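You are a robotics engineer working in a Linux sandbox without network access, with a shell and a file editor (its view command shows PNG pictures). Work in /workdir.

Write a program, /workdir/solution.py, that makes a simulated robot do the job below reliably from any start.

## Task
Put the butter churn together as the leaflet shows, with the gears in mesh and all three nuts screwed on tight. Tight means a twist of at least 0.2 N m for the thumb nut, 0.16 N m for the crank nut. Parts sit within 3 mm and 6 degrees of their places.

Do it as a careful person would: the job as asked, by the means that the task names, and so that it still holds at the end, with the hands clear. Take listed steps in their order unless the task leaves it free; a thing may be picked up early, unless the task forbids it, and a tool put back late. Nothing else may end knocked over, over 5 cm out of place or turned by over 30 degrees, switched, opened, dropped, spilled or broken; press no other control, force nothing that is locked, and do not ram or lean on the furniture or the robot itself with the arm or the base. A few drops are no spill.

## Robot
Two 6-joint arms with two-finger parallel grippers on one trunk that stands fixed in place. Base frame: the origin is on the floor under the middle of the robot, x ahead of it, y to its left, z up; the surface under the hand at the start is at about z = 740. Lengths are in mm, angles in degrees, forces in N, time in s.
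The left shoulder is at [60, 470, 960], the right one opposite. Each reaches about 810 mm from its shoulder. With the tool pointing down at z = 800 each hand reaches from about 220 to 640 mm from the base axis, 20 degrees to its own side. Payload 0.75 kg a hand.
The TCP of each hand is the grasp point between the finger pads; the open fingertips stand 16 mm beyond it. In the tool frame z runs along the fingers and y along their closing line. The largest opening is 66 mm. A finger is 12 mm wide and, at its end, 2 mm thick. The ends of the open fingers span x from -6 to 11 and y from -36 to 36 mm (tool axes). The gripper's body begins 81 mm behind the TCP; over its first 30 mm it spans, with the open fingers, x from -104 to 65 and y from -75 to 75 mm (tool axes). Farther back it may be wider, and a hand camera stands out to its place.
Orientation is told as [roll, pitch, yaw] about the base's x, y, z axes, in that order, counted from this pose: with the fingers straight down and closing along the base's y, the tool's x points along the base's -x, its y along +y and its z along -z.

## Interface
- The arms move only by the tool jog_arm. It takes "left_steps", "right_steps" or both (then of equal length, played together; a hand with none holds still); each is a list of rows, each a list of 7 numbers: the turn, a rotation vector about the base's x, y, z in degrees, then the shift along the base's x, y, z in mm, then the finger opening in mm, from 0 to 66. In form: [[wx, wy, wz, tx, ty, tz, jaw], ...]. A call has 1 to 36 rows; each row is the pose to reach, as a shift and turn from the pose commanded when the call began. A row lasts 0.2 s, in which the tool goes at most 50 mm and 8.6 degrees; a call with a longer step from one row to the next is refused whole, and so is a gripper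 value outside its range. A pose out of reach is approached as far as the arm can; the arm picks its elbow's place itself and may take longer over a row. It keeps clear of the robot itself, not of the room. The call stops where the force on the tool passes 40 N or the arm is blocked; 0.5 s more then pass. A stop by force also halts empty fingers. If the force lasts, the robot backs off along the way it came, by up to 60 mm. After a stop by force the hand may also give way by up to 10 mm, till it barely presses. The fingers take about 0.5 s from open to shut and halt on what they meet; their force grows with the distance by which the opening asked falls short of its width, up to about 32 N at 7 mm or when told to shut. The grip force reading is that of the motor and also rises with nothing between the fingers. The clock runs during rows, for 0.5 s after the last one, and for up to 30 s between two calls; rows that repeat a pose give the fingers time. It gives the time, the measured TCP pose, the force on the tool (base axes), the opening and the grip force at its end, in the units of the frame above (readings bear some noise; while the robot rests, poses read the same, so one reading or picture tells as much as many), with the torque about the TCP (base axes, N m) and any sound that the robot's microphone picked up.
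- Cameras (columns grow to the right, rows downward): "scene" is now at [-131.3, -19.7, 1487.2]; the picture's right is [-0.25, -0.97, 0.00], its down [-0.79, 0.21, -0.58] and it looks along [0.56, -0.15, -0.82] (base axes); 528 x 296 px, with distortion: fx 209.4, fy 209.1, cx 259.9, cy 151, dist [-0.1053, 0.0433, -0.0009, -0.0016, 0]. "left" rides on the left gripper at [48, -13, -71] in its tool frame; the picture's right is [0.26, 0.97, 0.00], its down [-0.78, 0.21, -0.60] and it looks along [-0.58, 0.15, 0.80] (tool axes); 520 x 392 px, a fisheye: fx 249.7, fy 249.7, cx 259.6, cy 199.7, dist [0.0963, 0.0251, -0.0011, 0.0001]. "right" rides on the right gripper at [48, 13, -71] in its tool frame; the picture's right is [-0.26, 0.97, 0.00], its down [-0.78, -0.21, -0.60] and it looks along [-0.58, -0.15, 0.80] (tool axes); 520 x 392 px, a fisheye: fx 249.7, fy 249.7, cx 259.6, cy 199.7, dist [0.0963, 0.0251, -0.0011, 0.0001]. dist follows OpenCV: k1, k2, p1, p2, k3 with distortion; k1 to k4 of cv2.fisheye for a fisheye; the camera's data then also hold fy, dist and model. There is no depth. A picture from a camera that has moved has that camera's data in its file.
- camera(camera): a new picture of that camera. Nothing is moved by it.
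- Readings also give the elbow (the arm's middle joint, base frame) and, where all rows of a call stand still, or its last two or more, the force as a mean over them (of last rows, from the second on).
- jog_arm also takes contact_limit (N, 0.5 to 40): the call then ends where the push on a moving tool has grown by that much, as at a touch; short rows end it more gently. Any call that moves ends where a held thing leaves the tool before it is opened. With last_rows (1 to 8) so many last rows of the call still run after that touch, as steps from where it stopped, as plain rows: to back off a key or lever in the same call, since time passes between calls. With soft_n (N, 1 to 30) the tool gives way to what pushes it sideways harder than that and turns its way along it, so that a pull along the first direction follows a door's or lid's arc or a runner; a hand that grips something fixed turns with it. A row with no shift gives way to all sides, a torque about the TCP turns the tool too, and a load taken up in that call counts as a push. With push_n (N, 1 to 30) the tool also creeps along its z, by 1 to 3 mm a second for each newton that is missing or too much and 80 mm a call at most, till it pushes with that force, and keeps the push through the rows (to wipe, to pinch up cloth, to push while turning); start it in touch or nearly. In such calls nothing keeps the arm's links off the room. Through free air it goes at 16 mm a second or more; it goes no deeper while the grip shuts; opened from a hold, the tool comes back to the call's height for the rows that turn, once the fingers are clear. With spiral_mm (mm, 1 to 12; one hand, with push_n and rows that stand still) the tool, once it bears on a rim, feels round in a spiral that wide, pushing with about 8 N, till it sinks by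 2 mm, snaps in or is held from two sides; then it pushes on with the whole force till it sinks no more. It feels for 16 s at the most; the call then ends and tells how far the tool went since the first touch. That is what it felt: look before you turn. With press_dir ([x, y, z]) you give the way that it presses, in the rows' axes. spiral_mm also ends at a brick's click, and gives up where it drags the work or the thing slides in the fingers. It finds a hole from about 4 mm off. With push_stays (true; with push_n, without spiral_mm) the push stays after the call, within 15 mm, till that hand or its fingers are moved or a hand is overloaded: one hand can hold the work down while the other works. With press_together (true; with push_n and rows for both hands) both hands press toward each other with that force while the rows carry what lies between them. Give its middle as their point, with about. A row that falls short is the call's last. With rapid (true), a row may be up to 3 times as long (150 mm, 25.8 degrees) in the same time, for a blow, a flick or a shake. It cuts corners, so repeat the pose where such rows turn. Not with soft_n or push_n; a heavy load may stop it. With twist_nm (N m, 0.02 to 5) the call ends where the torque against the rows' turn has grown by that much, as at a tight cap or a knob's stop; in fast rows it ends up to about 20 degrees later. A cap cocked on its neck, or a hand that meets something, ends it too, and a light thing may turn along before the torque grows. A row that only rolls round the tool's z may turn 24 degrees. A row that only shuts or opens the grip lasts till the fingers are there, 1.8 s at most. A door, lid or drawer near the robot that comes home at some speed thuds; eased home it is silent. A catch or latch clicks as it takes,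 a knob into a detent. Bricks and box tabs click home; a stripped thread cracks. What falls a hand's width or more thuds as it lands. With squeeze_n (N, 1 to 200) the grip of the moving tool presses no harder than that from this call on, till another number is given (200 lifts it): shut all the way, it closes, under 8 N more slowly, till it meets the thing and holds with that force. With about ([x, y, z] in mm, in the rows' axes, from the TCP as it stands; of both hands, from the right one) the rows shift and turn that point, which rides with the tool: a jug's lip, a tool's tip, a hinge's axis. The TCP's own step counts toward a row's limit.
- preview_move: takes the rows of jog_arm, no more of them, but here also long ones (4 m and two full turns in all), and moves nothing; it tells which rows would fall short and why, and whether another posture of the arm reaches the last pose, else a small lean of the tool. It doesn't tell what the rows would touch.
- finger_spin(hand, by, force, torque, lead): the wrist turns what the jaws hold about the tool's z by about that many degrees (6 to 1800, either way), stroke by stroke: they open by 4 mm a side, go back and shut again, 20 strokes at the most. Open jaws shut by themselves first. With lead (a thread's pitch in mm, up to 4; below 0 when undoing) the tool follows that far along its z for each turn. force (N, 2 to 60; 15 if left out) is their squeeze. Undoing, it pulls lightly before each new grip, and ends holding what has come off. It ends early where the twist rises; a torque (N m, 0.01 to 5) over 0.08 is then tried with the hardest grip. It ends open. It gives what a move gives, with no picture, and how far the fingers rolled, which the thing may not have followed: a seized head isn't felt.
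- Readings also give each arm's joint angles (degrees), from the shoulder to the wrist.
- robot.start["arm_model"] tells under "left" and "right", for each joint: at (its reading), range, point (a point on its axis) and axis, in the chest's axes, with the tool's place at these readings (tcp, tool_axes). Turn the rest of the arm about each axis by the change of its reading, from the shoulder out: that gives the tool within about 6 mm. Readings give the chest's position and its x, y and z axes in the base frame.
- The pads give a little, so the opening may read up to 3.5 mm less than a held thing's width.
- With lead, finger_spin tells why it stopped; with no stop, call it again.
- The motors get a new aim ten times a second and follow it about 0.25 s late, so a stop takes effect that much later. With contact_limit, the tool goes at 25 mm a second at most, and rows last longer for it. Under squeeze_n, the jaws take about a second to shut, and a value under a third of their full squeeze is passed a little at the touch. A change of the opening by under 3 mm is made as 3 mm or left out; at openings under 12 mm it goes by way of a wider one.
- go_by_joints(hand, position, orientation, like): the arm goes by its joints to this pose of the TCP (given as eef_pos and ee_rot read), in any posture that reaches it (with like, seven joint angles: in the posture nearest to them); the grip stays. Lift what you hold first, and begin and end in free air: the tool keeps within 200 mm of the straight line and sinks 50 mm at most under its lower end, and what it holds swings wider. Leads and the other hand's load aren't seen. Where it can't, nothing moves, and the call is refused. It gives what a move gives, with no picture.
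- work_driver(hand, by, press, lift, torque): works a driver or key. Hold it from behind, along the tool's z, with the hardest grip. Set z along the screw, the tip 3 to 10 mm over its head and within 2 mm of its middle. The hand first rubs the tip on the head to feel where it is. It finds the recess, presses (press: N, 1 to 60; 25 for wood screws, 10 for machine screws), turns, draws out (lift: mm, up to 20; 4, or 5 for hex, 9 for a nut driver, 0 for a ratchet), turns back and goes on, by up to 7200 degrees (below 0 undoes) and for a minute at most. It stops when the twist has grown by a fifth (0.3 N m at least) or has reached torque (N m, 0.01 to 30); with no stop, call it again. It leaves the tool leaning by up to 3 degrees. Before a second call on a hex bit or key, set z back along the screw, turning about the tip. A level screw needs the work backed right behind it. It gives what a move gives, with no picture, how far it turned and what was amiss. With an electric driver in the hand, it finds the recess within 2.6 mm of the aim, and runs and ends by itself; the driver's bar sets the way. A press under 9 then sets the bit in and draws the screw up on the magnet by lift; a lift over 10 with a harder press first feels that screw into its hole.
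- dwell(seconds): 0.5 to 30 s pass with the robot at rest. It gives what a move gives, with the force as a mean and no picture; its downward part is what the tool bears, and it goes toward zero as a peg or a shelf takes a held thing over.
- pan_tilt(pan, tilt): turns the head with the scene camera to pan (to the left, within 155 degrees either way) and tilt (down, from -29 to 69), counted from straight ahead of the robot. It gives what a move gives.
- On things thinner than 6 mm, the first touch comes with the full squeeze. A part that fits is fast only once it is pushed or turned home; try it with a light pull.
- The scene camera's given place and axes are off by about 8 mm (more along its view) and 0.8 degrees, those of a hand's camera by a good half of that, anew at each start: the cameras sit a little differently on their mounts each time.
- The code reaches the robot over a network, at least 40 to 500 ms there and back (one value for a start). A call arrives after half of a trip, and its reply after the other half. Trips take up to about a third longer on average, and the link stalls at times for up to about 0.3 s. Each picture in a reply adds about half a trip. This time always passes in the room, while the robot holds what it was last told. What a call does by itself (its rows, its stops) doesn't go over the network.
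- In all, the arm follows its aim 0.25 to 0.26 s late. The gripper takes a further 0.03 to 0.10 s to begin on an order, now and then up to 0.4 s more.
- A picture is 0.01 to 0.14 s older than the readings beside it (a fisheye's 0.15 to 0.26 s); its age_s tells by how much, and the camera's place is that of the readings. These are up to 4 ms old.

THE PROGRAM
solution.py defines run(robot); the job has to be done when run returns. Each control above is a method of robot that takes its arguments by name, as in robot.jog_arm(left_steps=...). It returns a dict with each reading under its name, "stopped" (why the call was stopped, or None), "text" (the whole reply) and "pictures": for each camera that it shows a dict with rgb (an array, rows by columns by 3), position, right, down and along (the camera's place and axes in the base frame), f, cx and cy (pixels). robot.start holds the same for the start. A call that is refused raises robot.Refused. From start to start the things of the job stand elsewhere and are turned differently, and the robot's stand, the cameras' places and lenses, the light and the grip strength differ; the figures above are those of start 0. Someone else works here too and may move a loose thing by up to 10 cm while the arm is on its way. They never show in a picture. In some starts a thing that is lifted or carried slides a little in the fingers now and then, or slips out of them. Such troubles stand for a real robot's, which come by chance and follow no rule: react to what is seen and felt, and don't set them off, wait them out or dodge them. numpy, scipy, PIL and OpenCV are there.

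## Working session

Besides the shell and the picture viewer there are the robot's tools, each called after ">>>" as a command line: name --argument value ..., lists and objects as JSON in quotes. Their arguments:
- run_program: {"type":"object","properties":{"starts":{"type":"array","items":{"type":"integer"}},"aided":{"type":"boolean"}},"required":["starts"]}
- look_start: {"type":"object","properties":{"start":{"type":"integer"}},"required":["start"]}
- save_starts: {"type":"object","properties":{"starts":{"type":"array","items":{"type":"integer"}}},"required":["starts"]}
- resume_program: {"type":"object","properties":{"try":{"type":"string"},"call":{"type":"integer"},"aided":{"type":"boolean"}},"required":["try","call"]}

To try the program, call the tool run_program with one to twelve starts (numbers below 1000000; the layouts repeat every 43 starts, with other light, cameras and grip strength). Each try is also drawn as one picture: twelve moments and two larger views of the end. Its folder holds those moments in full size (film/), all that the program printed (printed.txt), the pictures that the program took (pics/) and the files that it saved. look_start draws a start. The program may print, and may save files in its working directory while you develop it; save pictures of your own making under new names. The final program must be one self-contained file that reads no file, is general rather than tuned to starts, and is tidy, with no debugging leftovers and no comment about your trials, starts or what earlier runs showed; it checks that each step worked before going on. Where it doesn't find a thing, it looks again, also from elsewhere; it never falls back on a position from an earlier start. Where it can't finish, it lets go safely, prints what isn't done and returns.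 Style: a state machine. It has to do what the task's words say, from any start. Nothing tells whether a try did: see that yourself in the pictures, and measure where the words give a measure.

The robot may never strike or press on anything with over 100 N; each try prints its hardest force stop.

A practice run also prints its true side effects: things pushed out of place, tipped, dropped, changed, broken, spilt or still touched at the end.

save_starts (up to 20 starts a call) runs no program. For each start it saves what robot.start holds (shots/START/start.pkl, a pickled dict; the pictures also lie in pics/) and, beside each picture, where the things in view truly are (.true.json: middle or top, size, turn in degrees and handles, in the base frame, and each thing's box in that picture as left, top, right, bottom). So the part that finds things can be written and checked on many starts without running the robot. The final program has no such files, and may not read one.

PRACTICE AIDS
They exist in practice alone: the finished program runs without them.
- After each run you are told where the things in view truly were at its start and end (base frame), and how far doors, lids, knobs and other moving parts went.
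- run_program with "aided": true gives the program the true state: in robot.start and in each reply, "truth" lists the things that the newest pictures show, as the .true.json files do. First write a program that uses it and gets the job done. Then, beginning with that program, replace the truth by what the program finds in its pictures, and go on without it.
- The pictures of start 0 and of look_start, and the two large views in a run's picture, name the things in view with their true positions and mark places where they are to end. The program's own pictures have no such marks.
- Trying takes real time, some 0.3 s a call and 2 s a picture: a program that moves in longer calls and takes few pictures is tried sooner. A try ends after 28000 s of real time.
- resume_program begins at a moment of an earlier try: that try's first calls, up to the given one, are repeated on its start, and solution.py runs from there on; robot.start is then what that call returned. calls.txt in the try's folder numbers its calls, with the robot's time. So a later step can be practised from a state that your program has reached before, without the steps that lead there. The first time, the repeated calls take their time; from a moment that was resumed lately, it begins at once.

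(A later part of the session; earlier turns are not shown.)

```bash
cd /workdir; ls; wc -l src/*; cat src/p6_hand.py
```

```text
dev
pics
runs
shots
solution.py
src
start0
tools
  271 src/p1_geo.py
  208 src/p2_parts.py
  259 src/p3_sight.py
  324 src/p4_arm.py
  169 src/p5_bench.py
  334 src/p6_hand.py
  296 src/p7_job.py
 1861 total
# ---------------------------------------------------------------- a hand at work

CLEAR = 10.0
BACK_OFF = 70.0
LIFT = 40.0
SEATED = 3.0
STROKE = 158.0
FINGERTIP = 16.2

Grasp = namedtuple('Grasp', 'cost thing grip tool')


def backed(T, distance):
    return T @ pose((0, 0, -distance))


def raised(T, height):
    return shifted(T, height * UP)


def grasp_pose(thing, grip, yaw, lean):
    """The tool's pose in the axes of the thing that it pinches."""
    axes = turn((0, 0, yaw)) @ turn((0, -lean, 0)) @ DOWN
    point = np.r_[grip.at, grip.tip + (FINGERTIP - grip.pinch[2]) * np.cos(np.radians(lean)) + 5.5 * np.sin(np.radians(lean))]
    return pose(turn((0, 0, yaw * thing.round)) @ point - axes @ grip.pinch, axes)


class Hand(Arm):
    """An arm that knows the bench and handles its things."""

    def __init__(self, robot, side, bench):
        super().__init__(robot, side)
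        self.bench, self.sign = bench, np.sign(self.chain.shoulder[1])

    # -- getting about

    def room(self, T, opening, without=None):
        points, margins = hand_skin(round(opening))
        return self.bench.gap(apply(T, points), margins, without)

    def within_reach(self, T):
        """The pose, drawn toward the shoulder if need be."""
        out = self.chain.wrist(T) - self.chain.shoulder
        excess = norm(out[:2]) - np.sqrt(max(REACH ** 2 - out[2] ** 2, 0))
        return shifted(T, -max(excess, 0) * unit(out * (1, 1, 0)))

    def cleared(self, T):
        """The pose, raised till the hand and its load are well clear of all things."""
        for height in range(0, 300, 6):
            U = self.within_reach(raised(T, height))
            if self.room(U, max(self.jaw, self.opening)) >= CLEAR and (
                    self.cargo is None or self.bench.gap(apply(U @ self.cargo.held, self.cargo.skin)) >= CLEAR):
                break
        return U

    def go(self, goal):
        """Goes to a pose, over whatever is in the way."""
        if not self.sure:
            self.anchor()
        way = self.way(goal)
        lifts = maximum_filter1d([(self.cleared(T) - T)[2, 3] for T in way], 5)
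        lifts = np.minimum(np.maximum.accumulate(lifts), np.maximum.accumulate(lifts[::-1])[::-1])
        path = [self.within_reach(raised(T, lift)) for T, lift in zip(way, lifts)]
        if lifts[0] > 0:
            self.travel(path[0], 20)
        self.follow([self.pose, *path[1:]], 35 if self.cargo is None else 25)
        if lifts[-1] > 0:
            self.travel(goal, 15)

    def park(self):
        place = np.array([330, self.sign * 380, 1010.0])
        if norm(self.pose[:3, 3] - place) > 25:
            self.jaw = OPEN
            self.go(pose(place, self.axes(place, 0, -self.sign * 20)))

    def view(self, place, distance, lean=0, roll=0, gauge=False):
        """A picture with this place in the part of it that the fingers leave free."""
        offset = np.array([48, 0, -71]) + distance * np.array([-0.31, 0, 0.95])
        for lean in range(lean, 46):
            axes = self.axes(place, lean, roll)
            T = pose(place - axes @ offset, axes)
            if self.stretch(T) < REACH - 8:
                break
        self.jaw = OPEN
        self.go(self.cleared(T))
        return self.snap(gauge)

    def strain(self, poses, opening, without=None, roll=0.0):
        """How awkward it is to work through these poses: infinite where they are out of reach or blocked."""
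        if max(map(self.stretch, poses)) > REACH - 2:
            return np.inf
        joints = self.joints_for(poses[0])
        room = min(self.room(T, opening, without) for T in poses)
        if room < -2 or (joints < self.chain.limits[:, 0] + 8).any() or (joints > self.chain.limits[:, 1] - 8).any():
            return np.inf
        points = apply(poses[0], hand_skin(round(opening))[0])
        beyond = (points[:, 0] - 0.58 * (points[:, 2] - TABLE)).max() - 645
        return abs(joints[5] - roll) / 60 + 0.8 * max(6 - room, 0) + np.clip(beyond / 15, 0, 2)

    # -- taking

    def best_grasp(self, thing, grip):
        heading = bearing(thing.pose[:3, 3] - self.chain.shoulder) - yaw_of(thing.pose)
        best = Grasp(np.inf, thing, grip, None)
        for lean, yaw in itertools.product(range(grip.lean, 39, 3), grip.yaws or heading + np.arange(-150, 151, 15)):
            cost = (lean - grip.lean) / 10 + 3 * (lean > 0 and not any(grip.pinch[:2]))
            if cost < best.cost:
                tool = grasp_pose(thing, grip, yaw, lean)
                T = thing.pose @ tool
                cost += self.strain([T, backed(T, BACK_OFF / 2), backed(T, BACK_OFF), raised(T, LIFT)], grip.opening, thing)
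                best = min(best, Grasp(cost, thing, grip, tool), key=lambda grasp: grasp.cost)
        return best

    def reach_for(self, grasp):
        """Brings the open fingers around a thing, looking twice on the way."""
        thing, self.jaw = grasp.thing, grasp.grip.opening
        self.go(backed(thing.pose @ grasp.tool, BACK_OFF))
        for doubt, distance, pace in ((RESTING, 28, 20), (KNOWN, 5, 10)):
            fit = self.bench.measure(self.snap(), thing, levelled(thing.pose), doubt)
            if not fit.good:
                thing.sure = False
                raise Trouble(f'the {thing.name} is not where it was')
            thing.pose = fit.seen
            self.travel(backed(thing.pose @ grasp.tool, distance), pace)
        self.settle(thing.pose @ grasp.tool, grasp.grip.pinch, (0.6, 0.8, 1))

    def clasp(self, name, width):
        if abs(self.grip(0) - width) > 2.8:
            raise Trouble(f'the fingers closed to {self.opening:.0f} mm, not on the {name}')

    def pick_up(self, grasp):
        part = grasp.thing
        self.reach_for(grasp)
        self.clasp(part.name, part.grip.width)
        held = inv(self.pose) @ part.pose
        part.held = part.grasped = shifted(held, (0, -apply(held @ grasp.tool, part.grip.pinch)[1], 0))
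        self.cargo = part
        self.travel(raised(self.pose, LIFT), 12)
        self.check_hold(self.snap(), twins=True)

    def check_hold(self, picture, twins=False):
        """Sees how the load lies in the fingers, where it may have slid."""
        part = self.cargo
        fits = []
        for slack in (1, 3):
            lever = carry_over(inv(part.grasped))
            doubt = lever @ spread(1.5 * slack, 1, 1.5 * slack, 1.5, 2.5 * slack, 2.5, about=part.grip.pinch) @ lever.T
            fits.append(self.bench.measure(picture, part, picture.tool @ part.grasped, doubt, VIEW_DOUBT / 100, twins))
        slid = fits[1].support > fits[0].support + 0.06
        if fits[slid].good:
            part.held = inv(picture.tool) @ fits[slid].seen
            part.grasped = part.held if slid or twins else part.grasped
        part.pose = picture.tool @ part.held

    def release(self, opening):
        """Lets go and draws the fingers back."""
        if self.cargo is not None:
            self.cargo.pose, self.cargo.held, self.cargo = self.pose @ self.cargo.held, None, None
        self.relax()
        self.grip(opening)
        self.travel(self.within_reach(backed(self.pose, 55)), 15)

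    # -- putting down

    def holding(self, T):
        """The tool's pose that holds the load at T."""
        return T @ inv(self.cargo.held)

    def gap_to(self, T):
        """The shift and turn that would bring the load to T."""
        return self.miss(self.holding(T), self.cargo.held[:3, 3])

    def free_spot(self, taker, lane):
        """The nearest pose for the load that leaves room around it, and that the taker reaches with ease."""
        part, now = self.cargo, self.pose @ self.cargo.held
        spots = np.mgrid[240:500:20, -380:390:20].reshape(2, -1).T
        for spot in sorted(spots, key=lambda spot: norm(spot - now[:2, 3])):
            swing = bearing(spot - self.chain.shoulder[:2]) - bearing(now[:3, 3] - self.chain.shoulder)
            T = self.bench.rested(upright(*spot, TABLE, yaw_of(now) + swing))
            easy = taker.stretch(pose(apply(T, (0, 0, part.grip.tip + 90)), taker.axes(T[:3, 3], part.grip.lean))) < REACH - 25
            if easy and self.bench.gap(apply(T, part.skin)) > 25 and not self.bench.hinders(part, T, lane):
                if self.strain([self.holding(raised(T, height)) for height in (0, LIFT)], part.grip.opening) < 4:
                    return T
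        raise Trouble(f'there is no room to put the {part.name} down')

    def set_down(self, T):
        part = self.cargo
        self.go(self.holding(raised(T, 25)))
        self.check_hold(self.snap())
        self.travel(self.holding(raised(T, 6)), 10)
        for _ in range(4):
            before = self.gap_to(T)[2]
            self.dip((0, 0, min(before, 0) - 3), part.held[:3, 3])
            if self.gap_to(T)[2] < before + 1:
                break
        self.release(part.grip.opening)
        part.pose = self.bench.rested(part.pose)

    # -- putting on

    def see_churn(self, picture, guide):
        """Brings the churn's place up to date by one of its parts; tells whether that was there."""
        guide = self.bench.named[guide]
        for doubt in (KNOWN, RESTING):
            fit = self.bench.measure(picture, guide, levelled(guide.pose), doubt)
            if fit.good:
                self.bench.move_churn(fit.seen @ inv(guide.local))
                break
        return fit.good

    def watch(self):
        picture = self.snap()
        self.check_hold(picture)
        return self.see_churn(picture, self.cargo.seat.guide)

    def best_seat(self):
        """The load's pose in the frame that this hand reaches most easily, or None if it is held badly for that."""
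        part = self.cargo
        if part.thread and (tilt_of(pose(axes=DOWN) @ part.held) > 4.5 or norm(part.held[:2, 3]) > 2.0):
            return None
        seats = self.bench.seats(part)
        strains = [self.strain([self.holding(raised(self.bench.frame.pose @ seat, height)) for height in (0, part.seat.entry + 30)],
                               part.grip.opening, roll=-110 if part.thread else 0) for seat in seats]
        return seats[np.argmin(strains)] if min(strains) < np.inf else None

    def hover(self, seat):
        """Brings the load to just above where it meets its seat."""
        part, frame = self.cargo, self.bench.frame

        def above(height):
            return self.holding(raised(frame.pose @ seat, part.seat.entry + height))
        door = self.holding(shifted(frame.pose @ seat, frame.pose[:3, :3] @ part.seat.door)) if part.seat.door else above(24)
        self.go(self.cleared(door))
        if not (self.watch() or self.watch()):
            frame.sure = False
            raise Trouble('the churn is not where it was')
        top = above(20 if part.seat.door else (self.pose - above(0))[2, 3])
        self.travel(top, 15)
        self.settle(top, part.held[:3, 3], (1.5, 3, 1.5), 3)
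        self.watch()
        self.travel(above(10), 15)
        self.settle(above(6), part.held[:3, 3], (1.2, 2.5, 1.2), 4)
        self.watch()

    def feel_about(self, seat, attempt):
        """Lifts the load off what it has met, and comes down a little to one side."""
        if attempt % 3 == 0:
            self.watch()
        gap = self.gap_to(self.bench.frame.pose @ seat)
        aside = turn((0, 0, 137.5 * attempt)) @ (0.7 * np.sqrt(max(attempt - 2, 0)), 0, 0)
        period = self.cargo.seat.period
        twist = gap[5] + (0, 0, 3, -3, 6, -6)[attempt % 6] * (0.2 if period == 360 else 1) if period else 0
        self.peck(0.8 * (gap[:3] + aside) * (1, 1, 0), self.cargo.held[:3, 3], -twist * self.chain.sense)

    def lower(self, seat):
        """Feels the load onto what it goes on, and down till it sits."""
        part, attempts = self.cargo, 0
        aim = height = -self.gap_to(self.bench.frame.pose @ seat)[2]
        while height > SEATED or (height < aim + 1.5 and height > -SEATED):
            gap = self.gap_to(self.bench.frame.pose @ seat)
            if height > aim + 3.5:
                if attempts == 18:
                    raise Trouble(f'the {part.name} stays {height:.0f} mm above its seat')
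                self.feel_about(seat, attempts)
                attempts += 1
            elif 14 < height < part.seat.entry - 2:
                aim = max(height - 14, 6)
                centre = self.gap_to(self.bench.frame.pose @ pose(part.seat.place, seat[:3, :3]))[:2]
                self.slide(shifted(self.pose, np.r_[0.5 * (centre - np.clip(centre, -1.5, 1.5)), aim - height]))
            else:
                aim = min(max(height - 12, -4), part.seat.entry - 6, height - 3)
                self.dip(np.r_[gap[:2] * (height > part.seat.entry), aim - height], part.held[:3, 3])
            height = -self.gap_to(self.bench.frame.pose @ seat)[2]

    # -- screwing

    def start_thread(self, seat):
        """Stands the nut on its stud and gives it a first turn, which has to draw it down."""
        nut = self.cargo
        self.dip(self.gap_to(raised(self.bench.frame.pose @ seat, nut.seat.entry - 5))[:3], nut.held[:3, 3])
        for attempt in range(7):
            self.watch()
            gap = self.gap_to(raised(self.bench.frame.pose @ seat, nut.seat.entry))
            if norm(gap[:2]) < 1.0 + 0.1 * attempt and abs(gap[2]) < SEATED:
                break
            self.peck(0.8 * gap[:3] * (1, 1, 0), nut.held[:3, 3])
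        before, angle = self.pose, self.joints[5]
        self.roll(STROKE - angle, 12, twist_nm=0.15)
        nut.turned = self.joints[5] - angle
        if self.reply['stopped'] or (before - self.pose)[2, 3] < 0.45 * PITCH * nut.turned / 360:
            raise Trouble(f'the thread of the {nut.name} did not take')
        self.bench.mount(nut, self.pose @ nut.held)
        nut.held, self.cargo = None, None

    def around(self, nut, height=0.0):
        """The tool's pose, rolled as it is now, that pinches a nut on its stud."""
        height += PITCH * max(nut.thread.turn - nut.turned, 0) / 360 + nut.grip.tip + 1 + FINGERTIP
        return nut.pose @ upright(0, 0, height, yaw_of(inv(nut.pose) @ self.pose @ pose(axes=DOWN))) @ pose(axes=DOWN)

    def regrip(self, nut):
        self.relax()
        self.grip(nut.grip.opening - 4)
        self.settle(self.around(nut), nut.grip.pinch, (2, 2.5, 3))
        self.roll(-STROKE - self.joints[5], 23)
        self.settle(self.around(nut), nut.grip.pinch, (1, 1.5, 1.5))
        self.clasp(nut.name, nut.grip.width)

    def run_down(self, nut):
        """Turns a nut stroke by stroke till it bears; gives the twist that the wrist reads while it turns freely."""
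        idle = [0.13]
        while nut.turned < nut.thread.turn + 900:
            if self.joints[5] > STROKE - 25 or self.jaw > 0:
                self.regrip(nut)
            angle, free = self.joints[5], nut.thread.turn - 150 - nut.turned
            if free > 20:
                self.roll(min(STROKE - 12 - angle, free), 16, twist_nm=0.15)
            else:
                self.roll(min(STROKE - 12 - angle, 170), 5, twist_nm=0.12)
            nut.turned += self.joints[5] - angle
            if self.reply['stopped']:
                return float(np.median(idle))
            idle.append(-self.twist)
        raise Trouble(f'the {nut.name} turns without end')

    def tighten(self, nut):
        idle, most = self.run_down(nut), 0.0
        for _ in range(14):
            self.roll(2.0)
            most = max(most, -self.twist - idle)
            if most > nut.thread.twist or self.joints[5] > self.chain.limits[5, 1] - 3:
                break
        self.release(nut.grip.opening - 4)
        if most < nut.thread.needed + 0.04:
            raise Trouble(f'the {nut.name} is not tight yet')
```

```bash
cd /workdir; cat src/p7_job.py
```

```text
# ---------------------------------------------------------------- the job

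PATIENCE = 6
FRAME_VIEWS = [(317, 0, 0, 5.0), (283, 30, 0, 2.0), (254, 5, 55, 1.5), (254, 5, -55, 1.5)]
SURVEYS = [[(550, 190, 0), (550, 400, 0), (330, 300, 0)], [(380, 50, -40), (620, 300, 40), (450, 470, -40), (260, 420, 40)]]


class Job:
    """The state machine: each state is a method that gives the next one."""

    def __init__(self, robot):
        self.robot, self.bench = robot, Bench()
        self.hands = {side: Hand(robot, side, self.bench) for side in ('left', 'right')}
        self.hand, self.part = None, None
        self.sightings, self.marks, self.setbacks = [], [], Counter()
        self.surveyed = False

    def run(self):
        state = self.start
        while state is not None:
            try:
                state = state()
            except (Trouble, self.robot.Refused) as trouble:
                print(f'{state.__name__}: {trouble}')
                self.setbacks[self.part] += 1
                if state == self.give_up:
                    state = self.let_go
                elif state == self.let_go:
                    state = self.report
                else:
                    state = self.recover if self.setbacks[self.part] <= PATIENCE else self.give_up

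    def park(self, but=None):
        for hand in self.hands.values():
            if hand.side != but:
                hand.park()

    def use(self, side):
        """Makes one hand the working one, with the other out of its way."""
        self.park(but=side)
        self.hand = self.hands[side]
        return self.hand

    def drawn_in(self):
        frame = self.bench.frame
        return apart(frame.pose, self.bench.lane()[-1]) < 25 or any(part.local is not None for part in self.bench.parts)

    def frame_from_above(self):
        """The frame's pose as the head's camera shows it."""
        frame = self.bench.frame
        for pan, tilt in ((0, 48), (25, 55), (-25, 55)):
            self.robot.pan_tilt(pan=pan, tilt=tilt)
            picture = Picture(self.robot.camera(camera='scene')['pictures']['scene'])
            picture.camera = picture.told
            spots = table_spots(picture, 7.0, 1200)
            spots = spots[np.abs(spots[:, 1] - 12 * pan) < 300]
            for merit, T in sweep(picture, frame.shape, green, spots, TABLE, frame.yaws, 1):
                if merit > 0.45:
                    return T
        raise Trouble('the frame is not to be seen')

    def study_frame(self, hand, sightings, marks):
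        """Looks at the frame from several sides, and after each picture works out the arms' errors anew."""
        frame, count = self.bench.frame, 0
        for distance, lean, roll, _ in FRAME_VIEWS:
            picture = hand.view(apply(frame.pose, (0, 0, 50)), distance, lean, roll, gauge=True)
            doubt = FRAME_VIEWS[count][3]
            fit = self.bench.measure(picture, frame, frame.pose, spread(8, 8, 0.3, 0.2, 0.2, 5),
                                     spread(*[3 * doubt] * 3, *[doubt] * 3), twins=not sightings)
            if fit.support > 0.5:
                count += 1
                sightings.append((hand, picture.joints, fit, len(marks) - 1))
                marks[-1][2] = yaw_of(fit.seen)
                marks[:] = calibrate(list(self.hands.values()), sightings, marks)
                self.bench.move_churn(upright(*marks[-1][:2], TABLE, marks[-1][2]))
        return count

    def move_together(self, goals):
        count = int(max(apart(hand.pose, goal) for hand, goal in goals.items()) / 10) + 2
        aims = {hand: [hand.aim(*row) for row in zip(*hand.course([hand.pose, goal], eased(count)))] for hand, goal in goals.items()}
        reply = self.robot.jog_arm(**{hand.side + '_steps': hand.rows_for(rows) for hand, rows in aims.items()})
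        for hand, rows in aims.items():
            hand.account(reply, rows[-1])
        if reply['stopped']:
            raise Trouble(f'the frame does not come along: {reply["stopped"]}')

    # -- states

    def start(self):
        self.park()
        return self.choose

    def choose(self):
        bench = self.bench
        self.part = next((part for part in bench.parts if not part.done), None)
        if self.part is None:
            return self.finish
        if not bench.frame.sure:
            return self.locate
        if not self.surveyed or self.part.pose is None:
            return self.survey
        if not self.drawn_in():
            lane = bench.lane()
            self.part = next((part for part in bench.loose() if part.pose is not None and bench.hinders(part, part.pose, lane)), None)
            return self.draw_in if self.part is None else self.find
        if self.part.local is not None:
            return self.resume if self.part.thread else self.inspect
        return self.aim

    def locate(self):
        """Finds the frame, and by it the arms' own errors."""
        self.park()
        first = self.frame_from_above()
        self.bench.move_churn(first)
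        sightings, marks = list(self.sightings), [*self.marks, np.r_[first[:2, 3], yaw_of(first)]]
        counts = []
        for hand in self.hands.values():
            counts.append(self.study_frame(hand, sightings, marks))
            hand.park()
        if min(counts) < 2 or apart(self.frame_from_above(), first) > 15:
            calibrate(list(self.hands.values()), self.sightings, self.marks)
            raise Trouble('the frame was not seen in one place throughout')
        self.sightings, self.marks, self.bench.frame.sure = sightings, marks, True
        return self.choose

    def survey(self):
        """Looks over the whole table for the loose parts and the trays."""
        loose = self.bench.loose()
        for part in loose:
            part.sure = False
        for places in SURVEYS:
            pictures = []
            for hand in self.hands.values():
                self.use(hand.side)
                pictures += [hand.view((x, hand.sign * y, TABLE), 330, roll=hand.sign * roll) for x, y, roll in places]
            self.bench.discover(pictures, [*self.bench.trays, *loose])
            if all(part.sure for part in loose):
                break
        self.surveyed = True
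        for part in loose:
            part.pose = part.pose if part.sure else None
        if self.part.pose is None:
            raise Trouble(f'the {self.part.name} is not to be seen')
        return self.choose

    def draw_in(self):
        """Slides the frame by its posts to where both hands reach it from above."""
        frame, lane = self.bench.frame, self.bench.lane()
        posts = sorted((POST, POST * (1, -1)), key=lambda post: -apply(frame.pose, (*post, 0))[1])
        for hand, post in zip(self.hands.values(), posts):
            grasp = hand.best_grasp(frame, Grip(post, 75, 46, 11.0, 32))
            if grasp.tool is None:
                raise Trouble(f'the {hand.side} hand cannot reach the frame')
            hand.reach_for(grasp)
        frame.sure = False
        for hand in self.hands.values():
            hand.clasp('post', 11.0)
        holds = {hand: inv(upright(*frame.pose[:2, 3], TABLE, yaw_of(frame.pose))) @ hand.pose for hand in self.hands.values()}
        for T in lane:
            self.move_together({hand: shifted(T, (-6, 0, 0)) @ hold for hand, hold in holds.items()})
            self.bench.move_churn(T)
        for hand in self.hands.values():
            hand.grip(46)
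        for hand in self.hands.values():
            hand.release(46)
        return self.choose

    def aim(self):
        """Sees, with an empty hand, just how the things sit that the next part has to fit."""
        bench, seat = self.bench, self.part.seat
        names = {seat.on, seat.guide} | ({'small gear'} if self.part.name == 'large gear' else set())
        mates = [part for part in bench.parts if part.name in names]
        if mates:
            hand = self.use(self.part.side)
            picture = hand.view(apply(bench.frame.pose, (*seat.place[:2], STUD_TOP)), 140)
            if not hand.see_churn(picture, 'frame') and not hand.see_churn(picture, seat.guide):
                bench.frame.sure = False
                raise Trouble('the churn is not where it was')
            for mate in mates:
                loosely = spread(1.5, 1.5, 1, 1.5, 1.5, 12) if mate.name == 'paddle' else spread(1.5, 1.5, 1, 0.3, 0.3, 3)
                fit = bench.measure(picture, mate, mate.pose, loosely, twins=True)
                if fit.good:
                    bench.mount(mate, fit.seen)
        return self.find

    def find(self):
        """Looks at the part and its neighbours from above, and round about if it is gone."""
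        part = self.part
        hand = self.use(part.side)
        for distance, roll in ((250, 0), (330, 50), (330, -50)):
            if part.pose is not None:
                place = apply(part.pose, part.shape.heart)
            self.bench.review(hand.view(place, distance, roll=roll), part)
            if part.sure:
                return self.pick
        part.pose = None
        raise Trouble(f'the {part.name} is gone from its place')

    def pick(self):
        part = self.part
        for side in sorted(self.hands, key=lambda side: side != part.side):
            grasp = self.hands[side].best_grasp(part, part.grip)
            if grasp.tool is not None:
                part.misses.append(part.pose)
                self.use(side).pick_up(grasp)
                part.misses.pop()
                return self.put_on if self.drawn_in() else self.set_aside
        raise Trouble(f'no hand can take the {part.name} where it is')

    def set_aside(self):
        """Puts the part down where it is in nobody's way and easy to take."""
        self.hand.set_down(self.hand.free_spot(self.hands[self.part.side], self.bench.lane()))
        return self.choose

    def put_on(self):
        hand, part = self.hand, self.part
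        seat = hand.best_seat() if hand.side == part.side else None
        if seat is None:
            self.setbacks[part] += 0.5
            return self.set_aside
        hand.hover(seat)
        if part.thread:
            hand.start_thread(seat)
            return self.screw
        hand.lower(seat)
        hand.release(part.grip.opening - 2)
        self.bench.mount(part, part.pose)
        return self.inspect

    def resume(self):
        """Brings the fingers back around a nut that is on its stud."""
        hand, nut = self.use(self.part.side), self.part
        if not hand.see_churn(hand.view(apply(nut.pose, nut.shape.heart), 140), nut.seat.guide):
            self.bench.frame.sure = False
            raise Trouble('the churn is not where it was')
        hand.jaw = nut.grip.opening - 4
        hand.go(hand.around(nut, 30))
        hand.travel(hand.around(nut, 3), 10)
        return self.screw

    def screw(self):
        self.hand.tighten(self.part)
        return self.inspect

    def inspect(self):
        """Checks that the part sits in its place."""
        hand, part, bench = self.use(self.part.side), self.part, self.bench
        for roll in (None, 40, -40):
            picture = hand.snap() if roll is None else hand.view(apply(part.pose, part.shape.heart), 170, roll=roll)
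            hand.see_churn(picture, part.seat.guide)
            fit = bench.measure(picture, part, part.pose, spread(2, 2, 3, 1.5, 1.5, 3))
            error = apply(inv(bench.frame.pose), fit.seen[:3, 3]) - part.seat.place
            if fit.good and norm(error[:2]) < 5 and abs(error[2]) < 4:
                bench.mount(part, fit.seen)
                part.done = True
                return self.choose
        part.local, part.pose, part.sure = None, fit.seen, fit.good
        raise Trouble(f'the {part.name} does not sit in its place')

    def recover(self):
        """Gets both hands into free air after a setback."""
        for hand in self.hands.values():
            if hand.dropped:
                part, hand.cargo = hand.cargo, None
                part.pose, part.held, part.sure = upright(*apply(hand.pose, part.held[:3, 3])[:2], TABLE), None, False
            if hand.cargo is None and hand.jaw == 0:
                hand.release(min(hand.opening + 20, OPEN))
            clear = hand.cleared(raised(hand.pose, 10))
            hand.slide(clear)
        if self.hand is not None and self.hand.cargo is not None:
            return self.put_on if self.bench.frame.sure and self.drawn_in() and self.setbacks[self.part] % 2 else self.set_aside
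        return self.choose

    def give_up(self):
        if self.hand is not None and self.hand.cargo is not None and not self.hand.dropped:
            self.hand.slide(self.hand.cleared(self.hand.pose))
            self.set_aside()
        return self.let_go

    def let_go(self):
        for hand in self.hands.values():
            if hand.jaw == 0:
                hand.release(min(hand.opening + 20, OPEN))
        return self.finish()

    def finish(self):
        self.park()
        return self.report

    def report(self):
        missing = [part.name for part in self.bench.parts if not part.done]
        print('Not in place: ' + ', '.join(missing) + '.' if missing else 'The churn is put together.')


def run(robot):
    Job(robot).run()
```

```bash
cd /workdir; cat src/p4_arm.py
```

```text
# ---------------------------------------------------------------- arms

JOINTS = [0, 1, 3, 4, 5, 6]
FINE = [1, 3, 4]
DOWN = np.diag([-1.0, 1.0, -1.0])
PLAY = np.array([0.22, 0.6, 0.5, 0.15, 0.18, 0.35])
DROOP = np.array([0.0, 0.00127, 0.0015, 0.0, 0.0, 0.0])
REACH = 588.0
OPEN = 66.0


class Trouble(Exception):
    """A step did not work."""


def eased(count):
    """Shares of a way, row by row, that begin and end gently."""
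    shares = np.arange(1, count + 1) / count
    return shares - 0.2 * np.sin(2 * np.pi * shares) / (2 * np.pi)


class Chain:
    """An arm's kinematics."""

    def __init__(self, model, chest):
        self.rest = np.array(model['at'])[JOINTS]
        self.limits = np.array(model['range'])[JOINTS]
        self.points = np.array(model['point'])[JOINTS] + chest
        self.axes = unit(np.array(model['axis'])[JOINTS])
        self.tool = pose(np.array(model['tcp']) + chest, Rotation.from_matrix(np.array(model['tool_axes']).T).as_matrix())
        self.shoulder, self.sense = self.points[1], np.sign(self.axes[0, 2])
        self.hand = norm(self.tool[:3, 3] - self.points[4])

    def forward(self, joints):
        """The tool's pose, and a point and the direction of each joint's axis."""
        T, points, axes = np.eye(4), np.zeros((6, 3)), np.zeros((6, 3))
        for k, angle in enumerate(joints - self.rest):
            points[k], axes[k] = apply(T, self.points[k]), T[:3, :3] @ self.axes[k]
            R = turn(self.axes[k] * angle)
            T = T @ pose(self.points[k] - R @ self.points[k], R)
        return T @ self.tool, points, axes

    def slopes(self, joints, point=(0, 0, 0)):
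        """The tool's pose, and how a point of the tool shifts and turns with each joint."""
        T, points, axes = self.forward(joints)
        return T, np.r_[np.radians(np.cross(axes, apply(T, point) - points)).T, axes.T]

    def load(self, joints):
        """The moment of the arm's own weight about each joint, in units of the hand's weight."""
        T, points, axes = self.forward(joints)
        masses = [(1, 0.6, (points[1] + points[2]) / 2), (2, 0.6, points[3]), (5, 1.0, (points[4] + T[:3, 3]) / 2)]
        return sum(-mass * np.cross(axes, place - points)[:, 2] * (np.arange(6) <= link) for link, mass, place in masses)

    def wrist(self, T):
        return T[:3, 3] - self.hand * T[:3, 2]

    def inverse(self, goal, joints=None):
        if joints is None:
            heading = bearing(self.wrist(goal) - self.shoulder)
            joints = np.array([self.sense * heading, 30, 80, 0, 60, self.sense * wrap(heading - yaw_of(goal @ pose(axes=DOWN)))])
        for _ in range(30):
            T, J = self.slopes(joints)
            error = np.r_[goal[:3, 3] - T[:3, 3], turn_of(goal[:3, :3] @ T[:3, :3].T)]
            if np.abs(error).max() < 2e-3:
                break
            step = np.linalg.solve(J.T @ J + 1e-5 * np.eye(6), J.T @ error)
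            joints = joints + step / max(1, np.abs(step).max() / 20)
        return joints


class Arm:
    """One arm with its camera. Poses are true ones: the readings put right by the calibration."""

    def __init__(self, robot, side):
        self.robot, self.side, start = robot, side, robot.start
        self.chain = Chain(start['arm_model'][side], np.array(start['chest position']))
        self.errors = np.zeros(8)
        self.take(start)
        self.aimed, self.sure, self.trail, self.jaw = self.joints, False, np.zeros(6), OPEN
        self.told_mount = inv(self.chain.forward(self.joints)[0]) @ Picture(start['pictures'][side]).told
        self.mount, self.mounts, self.cargo = self.told_mount, [], None

    def take(self, reply):
        self.reply = reply
        read = {name: reply[f'{self.side}_{name}'] for name in ('eef_pos', 'ee_rot', 'joint angles', 'opening', 'ft_force')}
        axes = Rotation.from_euler('xyz', read['ee_rot'], degrees=True).as_matrix() @ DOWN
        self.joints = self.chain.inverse(pose(read['eef_pos'], axes), np.array(read['joint angles'])[JOINTS])
        self.opening, self.force = read['opening'], np.array(read['ft_force'])
        self.twist = float(axes[:, 2] @ reply[self.side + '_ft_torque'])

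    def bent(self, joints, errors=None):
        """The links' true angles at these readings: each has an offset, and two give under the arm's weight."""
        errors = self.errors if errors is None else errors
        return joints + errors[:6] + np.r_[0, errors[6:], 0, 0, 0] * (self.chain.load(joints) - (0, 800, 350, 0, 0, 0)) / 1000

    @property
    def pose(self):
        return self.chain.forward(self.bent(self.joints))[0]

    def joints_for(self, goal, near=None):
        angles = self.chain.inverse(goal, None if near is None else near + self.errors[:6])
        return 2 * angles - self.errors[:6] - self.bent(angles - self.errors[:6])

    def stretch(self, goal):
        return norm(self.chain.wrist(goal) - self.chain.shoulder)

    def axes(self, place, lean=0.0, roll=0.0):
        """Fingers down and leaning away from the shoulder; without roll the camera is on the shoulder's side."""
        heading = bearing(np.asarray(place) - self.chain.shoulder)
        return turn((0, 0, heading)) @ turn((0, -lean, 0)) @ turn((0, 0, roll)) @ DOWN

    # -- motion

    @property
    def slack(self):
        """How far each joint's aim lies beyond the one that would just hold it."""
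        return self.aimed - self.aim(self.joints, 0)

    def aim(self, joints, slack):
        """The angles to command, so that the soft joints come to rest at these readings."""
        return joints - DROOP * self.chain.load(joints) - self.trail + slack

    def rows_for(self, aims):
        origin = self.chain.forward(self.aimed)[0]
        poses = [self.chain.forward(aim)[0] for aim in aims]
        return [[*map(float, turn_of(T[:3, :3] @ origin[:3, :3].T)), *map(float, (T - origin)[:3, 3]), self.jaw] for T in poses]

    @staticmethod
    def taken_up(slack, change):
        """The slack that each joint needs to make its change."""
        way = np.sign(change)
        return np.where(way == 0, slack, way * np.clip(way * slack, PLAY, 1.35 * PLAY))

    @property
    def dropped(self):
        return self.cargo is not None and self.opening < 0.6 * self.cargo.grip.width

    def account(self, reply, aim):
        self.take(reply)
        if 'out of reach' in reply['text'] or 'would meet the robot' in reply['text']:
            reply['stopped'] = reply['stopped'] or 'out of reach'
        self.aimed = self.joints if reply['stopped'] else aim
        self.sure &= not reply['stopped']
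        if self.dropped:
            raise Trouble(f'the {self.cargo.name} slipped out of the {self.side} hand')
        return reply

    def anchor(self):
        """In free air: commands a whole pose, so that the aim is known exactly."""
        aim = self.aim(self.joints, 0)
        T = self.chain.forward(aim)[0]
        angles = Rotation.from_matrix(T[:3, :3] @ DOWN).as_euler('xyz', degrees=True)
        self.sure = True
        self.account(self.robot.go_by_joints(hand=self.side, position=T[:3, 3].tolist(), orientation=angles.tolist()), aim)

    def way(self, goal):
        """Poses along the straight way to a goal, turning the way round that the last joint allows."""
        start, end = self.pose, self.joints_for(goal)
        swing = goal[:3, :3] @ start[:3, :3].T
        expected = self.chain.sense * (end[0] - self.joints[0] - wrap(end[5]) + self.joints[5])
        yaw = expected + wrap(yaw_of(swing) - expected)
        tilt = turn_of(turn((0, 0, -yaw)) @ swing)
        count = int(max(norm((goal - start)[:3, 3]), 3 * abs(yaw), 3 * norm(tilt)) / 20) + 2
        return [pose(start[:3, 3] + share * (goal - start)[:3, 3], turn((0, 0, share * yaw)) @ turn(share * tilt) @ start[:3, :3])
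                for share in np.linspace(0, 1, count)]

    def course(self, poses, places):
        """Joint readings and slacks at these fractional places along a list of poses."""
        path, slacks, joints, slack = [], [], self.joints, self.slack
        for place in places:
            k = min(int(place), len(poses) - 2)
            before, joints = joints, self.joints_for(between(poses[k], poses[k + 1], place - k), joints)
            way = np.sign(joints - before) * (np.abs(joints - before) > 0.05)
            slack = np.where(way == 0, slack, way * PLAY)
            path.append(joints)
            slacks.append(slack)
        return np.array(path), np.array(slacks)

    def play(self, path, slacks, hold=1, **options):
        aims = [self.aim(joints, slack) for joints, slack in zip(path, slacks)]
        return self.account(self.robot.jog_arm(**{self.side + '_steps': self.rows_for(aims + aims[-1:] * hold)}, **options), aims[-1])

    def follow(self, poses, pace):
        """Goes along poses through free air, and learns how the joints trail their aims."""
        if max(map(self.stretch, poses[1:])) > max(REACH + 10, self.stretch(poses[0])):
            raise Trouble(f'the {self.side} hand cannot reach {np.round(poses[-1][:3, 3])}')
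        steps = [step_of(inv(A) @ B) for A, B in zip(poses, poses[1:])]
        lengths = np.cumsum([0] + [max(norm(step[:3]), 5 * norm(step[3:]), 1e-3) for step in steps])
        legs = int(lengths[-1] / (27 * pace)) + 1
        for leg in range(legs):
            shares = (leg + eased(int(1.2 * lengths[-1] / legs / pace + 1.5))) / legs
            before = self.joints
            path, slacks = self.course(poses, np.interp(shares * lengths[-1], lengths, np.arange(len(poses))))
            reply = self.play(path, slacks, hold=2)
            if reply['stopped']:
                raise Trouble(f'the {self.side} arm was stopped: {reply["stopped"]}')
            slack, moved = self.slack, np.abs(self.joints - before) > 1.5
            self.trail += np.where(moved, 0.5 * (slacks[-1] - slack), np.clip(slack, -1.35 * PLAY, 1.35 * PLAY) - slack)

    def travel(self, goal, pace=25.0):
        self.follow(self.way(goal), pace)

    def slide(self, goal):
        """A short straight move while the tool may be touching something."""
        return self.play(*self.course([self.pose, goal], eased(int(norm((goal - self.pose)[:3, 3]) / 5) + 2)))

    def miss(self, goal, point):
        T = self.pose
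        return np.r_[apply(goal, point) - apply(T, point), turn_of(goal[:3, :3] @ T[:3, :3].T)]

    def settle(self, goal, point=(0, 0, 0), within=(0.8, 1.5, 1.2), tries=8):
        """Creeps to a pose till a point of the tool is within (sideways, up or down, degrees) of its place."""
        rested = np.zeros(6, bool)
        for _ in range(tries):
            error = self.miss(goal, point)
            roll = error[3:] @ self.pose[:3, 2]
            if norm(error[3:] - roll * self.pose[:3, 2]) > within[2] or norm(error[:2]) > 3 + within[0]:
                change = self.joints_for(goal, self.joints) - self.joints
            elif abs(error[2]) > within[1] or norm(error[:2]) > within[0] or abs(roll) > within[2]:
                change = self.change_for(error[:3], point) + np.r_[np.zeros(5), roll * self.chain.sense]
                change *= (1, abs(error[2]) > within[1], 1, 1, 1, abs(roll) > within[2] / 2)
            else:
                return True
            moving = np.abs(change) > 0.1
            slack = np.where(moving, self.taken_up(self.slack, change), self.slack * rested)
            self.shift(change * moving, slack)
            rested = ~moving
        return False

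    def shift(self, change, slack, **options):
        """A small move of the joints, which ends with this slack."""
        count = int(np.abs(change + slack - self.slack).sum() / 4) + 1
        shares = np.arange(1, count + 1)[:, None] / count
        return self.play(self.joints + shares * change, self.slack + shares * (slack - self.slack), **options)

    def relax(self):
        """Stops pressing on whatever the hand touches."""
        self.shift(np.zeros(6), np.zeros(6))

    def change_for(self, shift, point):
        """Changes of the shoulder and wrist joints that shift a point of the tool."""
        change = np.zeros(6)
        change[FINE] = np.linalg.solve(self.chain.slopes(self.bent(self.joints), point)[1][:3, FINE], shift)
        return change

    def dip(self, shift, point):
        """Lowers a point of the tool from the shoulder, steering it with the wrist."""
        change = self.change_for(shift, point)
        slack = self.taken_up(self.slack, change * (np.abs(change) > 0.1))
        shares = np.linspace(0, 1, 6)[1:, None] ** np.array([1, 1, 1, 0.01, 0.01, 1])
        return self.play(self.joints + shares * change, self.slack + shares * (slack - self.slack))

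    def peck(self, shift, point, roll=0.0, lift=3.4):
        """Lifts off from the shoulder, and comes down again with the aim shifted."""
        change = self.change_for(shift, point) + np.r_[np.zeros(5), roll]
        path = [self.joints + share * change - np.r_[0, height * lift, 0, 0, 0, 0]
                for share, height in zip((0, 0, 0.5) + (1,) * 7, (0.5, 1, 1, 1, 1, 0.8, 0.6, 0.4, 0.2, 0))]
        return self.play(path, [self.slack] * len(path))

    def roll(self, angle, pace=20.0, **options):
        """Turns the tool about its own axis, clockwise as seen from behind."""
        T, count = self.chain.forward(self.aimed)[0], int(np.ceil(abs(angle) / pace))
        rows = [[*map(float, T[:3, 2] * angle * (k + 1) / count), 0.0, 0.0, 0.0, self.jaw] for k in range(count)]
        aim = self.chain.inverse(T @ upright(0, 0, 0, angle), self.aimed + np.r_[np.zeros(5), angle * self.chain.sense])
        return self.account(self.robot.jog_arm(**{self.side + '_steps': rows + rows[-1:]}, **options), aim)

    def grip(self, opening, **options):
        self.jaw = float(np.clip(opening, 0, OPEN))
        self.play([self.joints], [self.slack], hold=2, **options)
        return self.opening

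    # -- camera

    def snap(self, gauge=False):
        picture = Picture(self.robot.camera(camera=self.side)['pictures'][self.side])
        if gauge:
            self.gauge_mount(picture)
        picture.mask(finger_shape(round(self.opening, 1)), inv(self.mount))
        picture.joints, picture.tool = self.joints, self.pose
        picture.camera = picture.tool @ self.mount
        return picture

    def gauge_mount(self, picture):
        """Finds how the camera sits on the hand, from the outline of the fingers."""
        fingers, told = finger_shape(round(self.opening, 1)), inv(self.told_mount)
        doubt = carry_over(self.told_mount) @ spread(3.5, 3.5, 5, 0.25, 0.25, 0.25) @ carry_over(self.told_mount).T
        start, _ = hunt(picture, fingers, dark, told, doubt, edges=0.3)
        fit = Fit(picture, fingers, start, told, doubt, contour=True)
        self.mounts.append((fit.support, step_of(told @ inv(fit.pose))))
        best = max(support for support, _ in self.mounts)
        self.mount = self.told_mount @ nudge(np.median([step for support, step in self.mounts if support > best - 0.1], axis=0))


ARM_DOUBT = spread(0.6, 0.6, 0.6, 0.15, 0.15, 0.15)


def calibrate(arms, sightings, marks):
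    """Finds the arms' joint errors and the frame's places that best explain all sightings of the frame.

    A sighting is (arm, joints, fit, index of the frame's place); a mark is (x, y, yaw) of such a place.
    """
    deviation = np.r_[np.tile([3.0] * 6 + [1.0] * 2, len(arms)), np.tile([200.0, 200, 60], len(marks))]
    expected = np.r_[np.zeros(8 * len(arms)), np.ravel(marks)]
    state = np.r_[np.ravel([arm.errors for arm in arms]), np.ravel(marks)]
    for _ in range(6):
        weights, pull = np.diag(deviation ** -2), (expected - state) / deviation ** 2
        for arm, joints, fit, mark in sightings:
            index = np.r_[8 * arms.index(arm) + np.arange(8), 8 * len(arms) + 3 * mark + np.arange(3)]

            def misfit(values):
                camera = arm.chain.forward(arm.bent(joints, values[:8]))[0] @ arm.mount
                return step_of(inv(camera @ fit.pose) @ upright(values[8], values[9], TABLE, values[10]))
            error = misfit(state[index])
            J = np.array([misfit(state[index] + step) - error for step in 0.01 * np.eye(11)]).T / 0.01
            lever = carry_over(inv(fit.pose))
            trust = np.linalg.inv(np.linalg.inv(fit.weights + 1e-4 * np.eye(6)) + lever @ ARM_DOUBT @ lever.T)
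            fit.misfit = float(error @ trust @ error)
            trust = trust / np.sqrt(1 + fit.misfit / 20)
            weights[np.ix_(index, index)] += J.T @ trust @ J
            pull[index] -= J.T @ trust @ error
        state = state + np.linalg.solve(weights, pull)
    for k, arm in enumerate(arms):
        arm.errors = state[8 * k:8 * k + 8]
    return state[8 * len(arms):].reshape(-1, 3)
```

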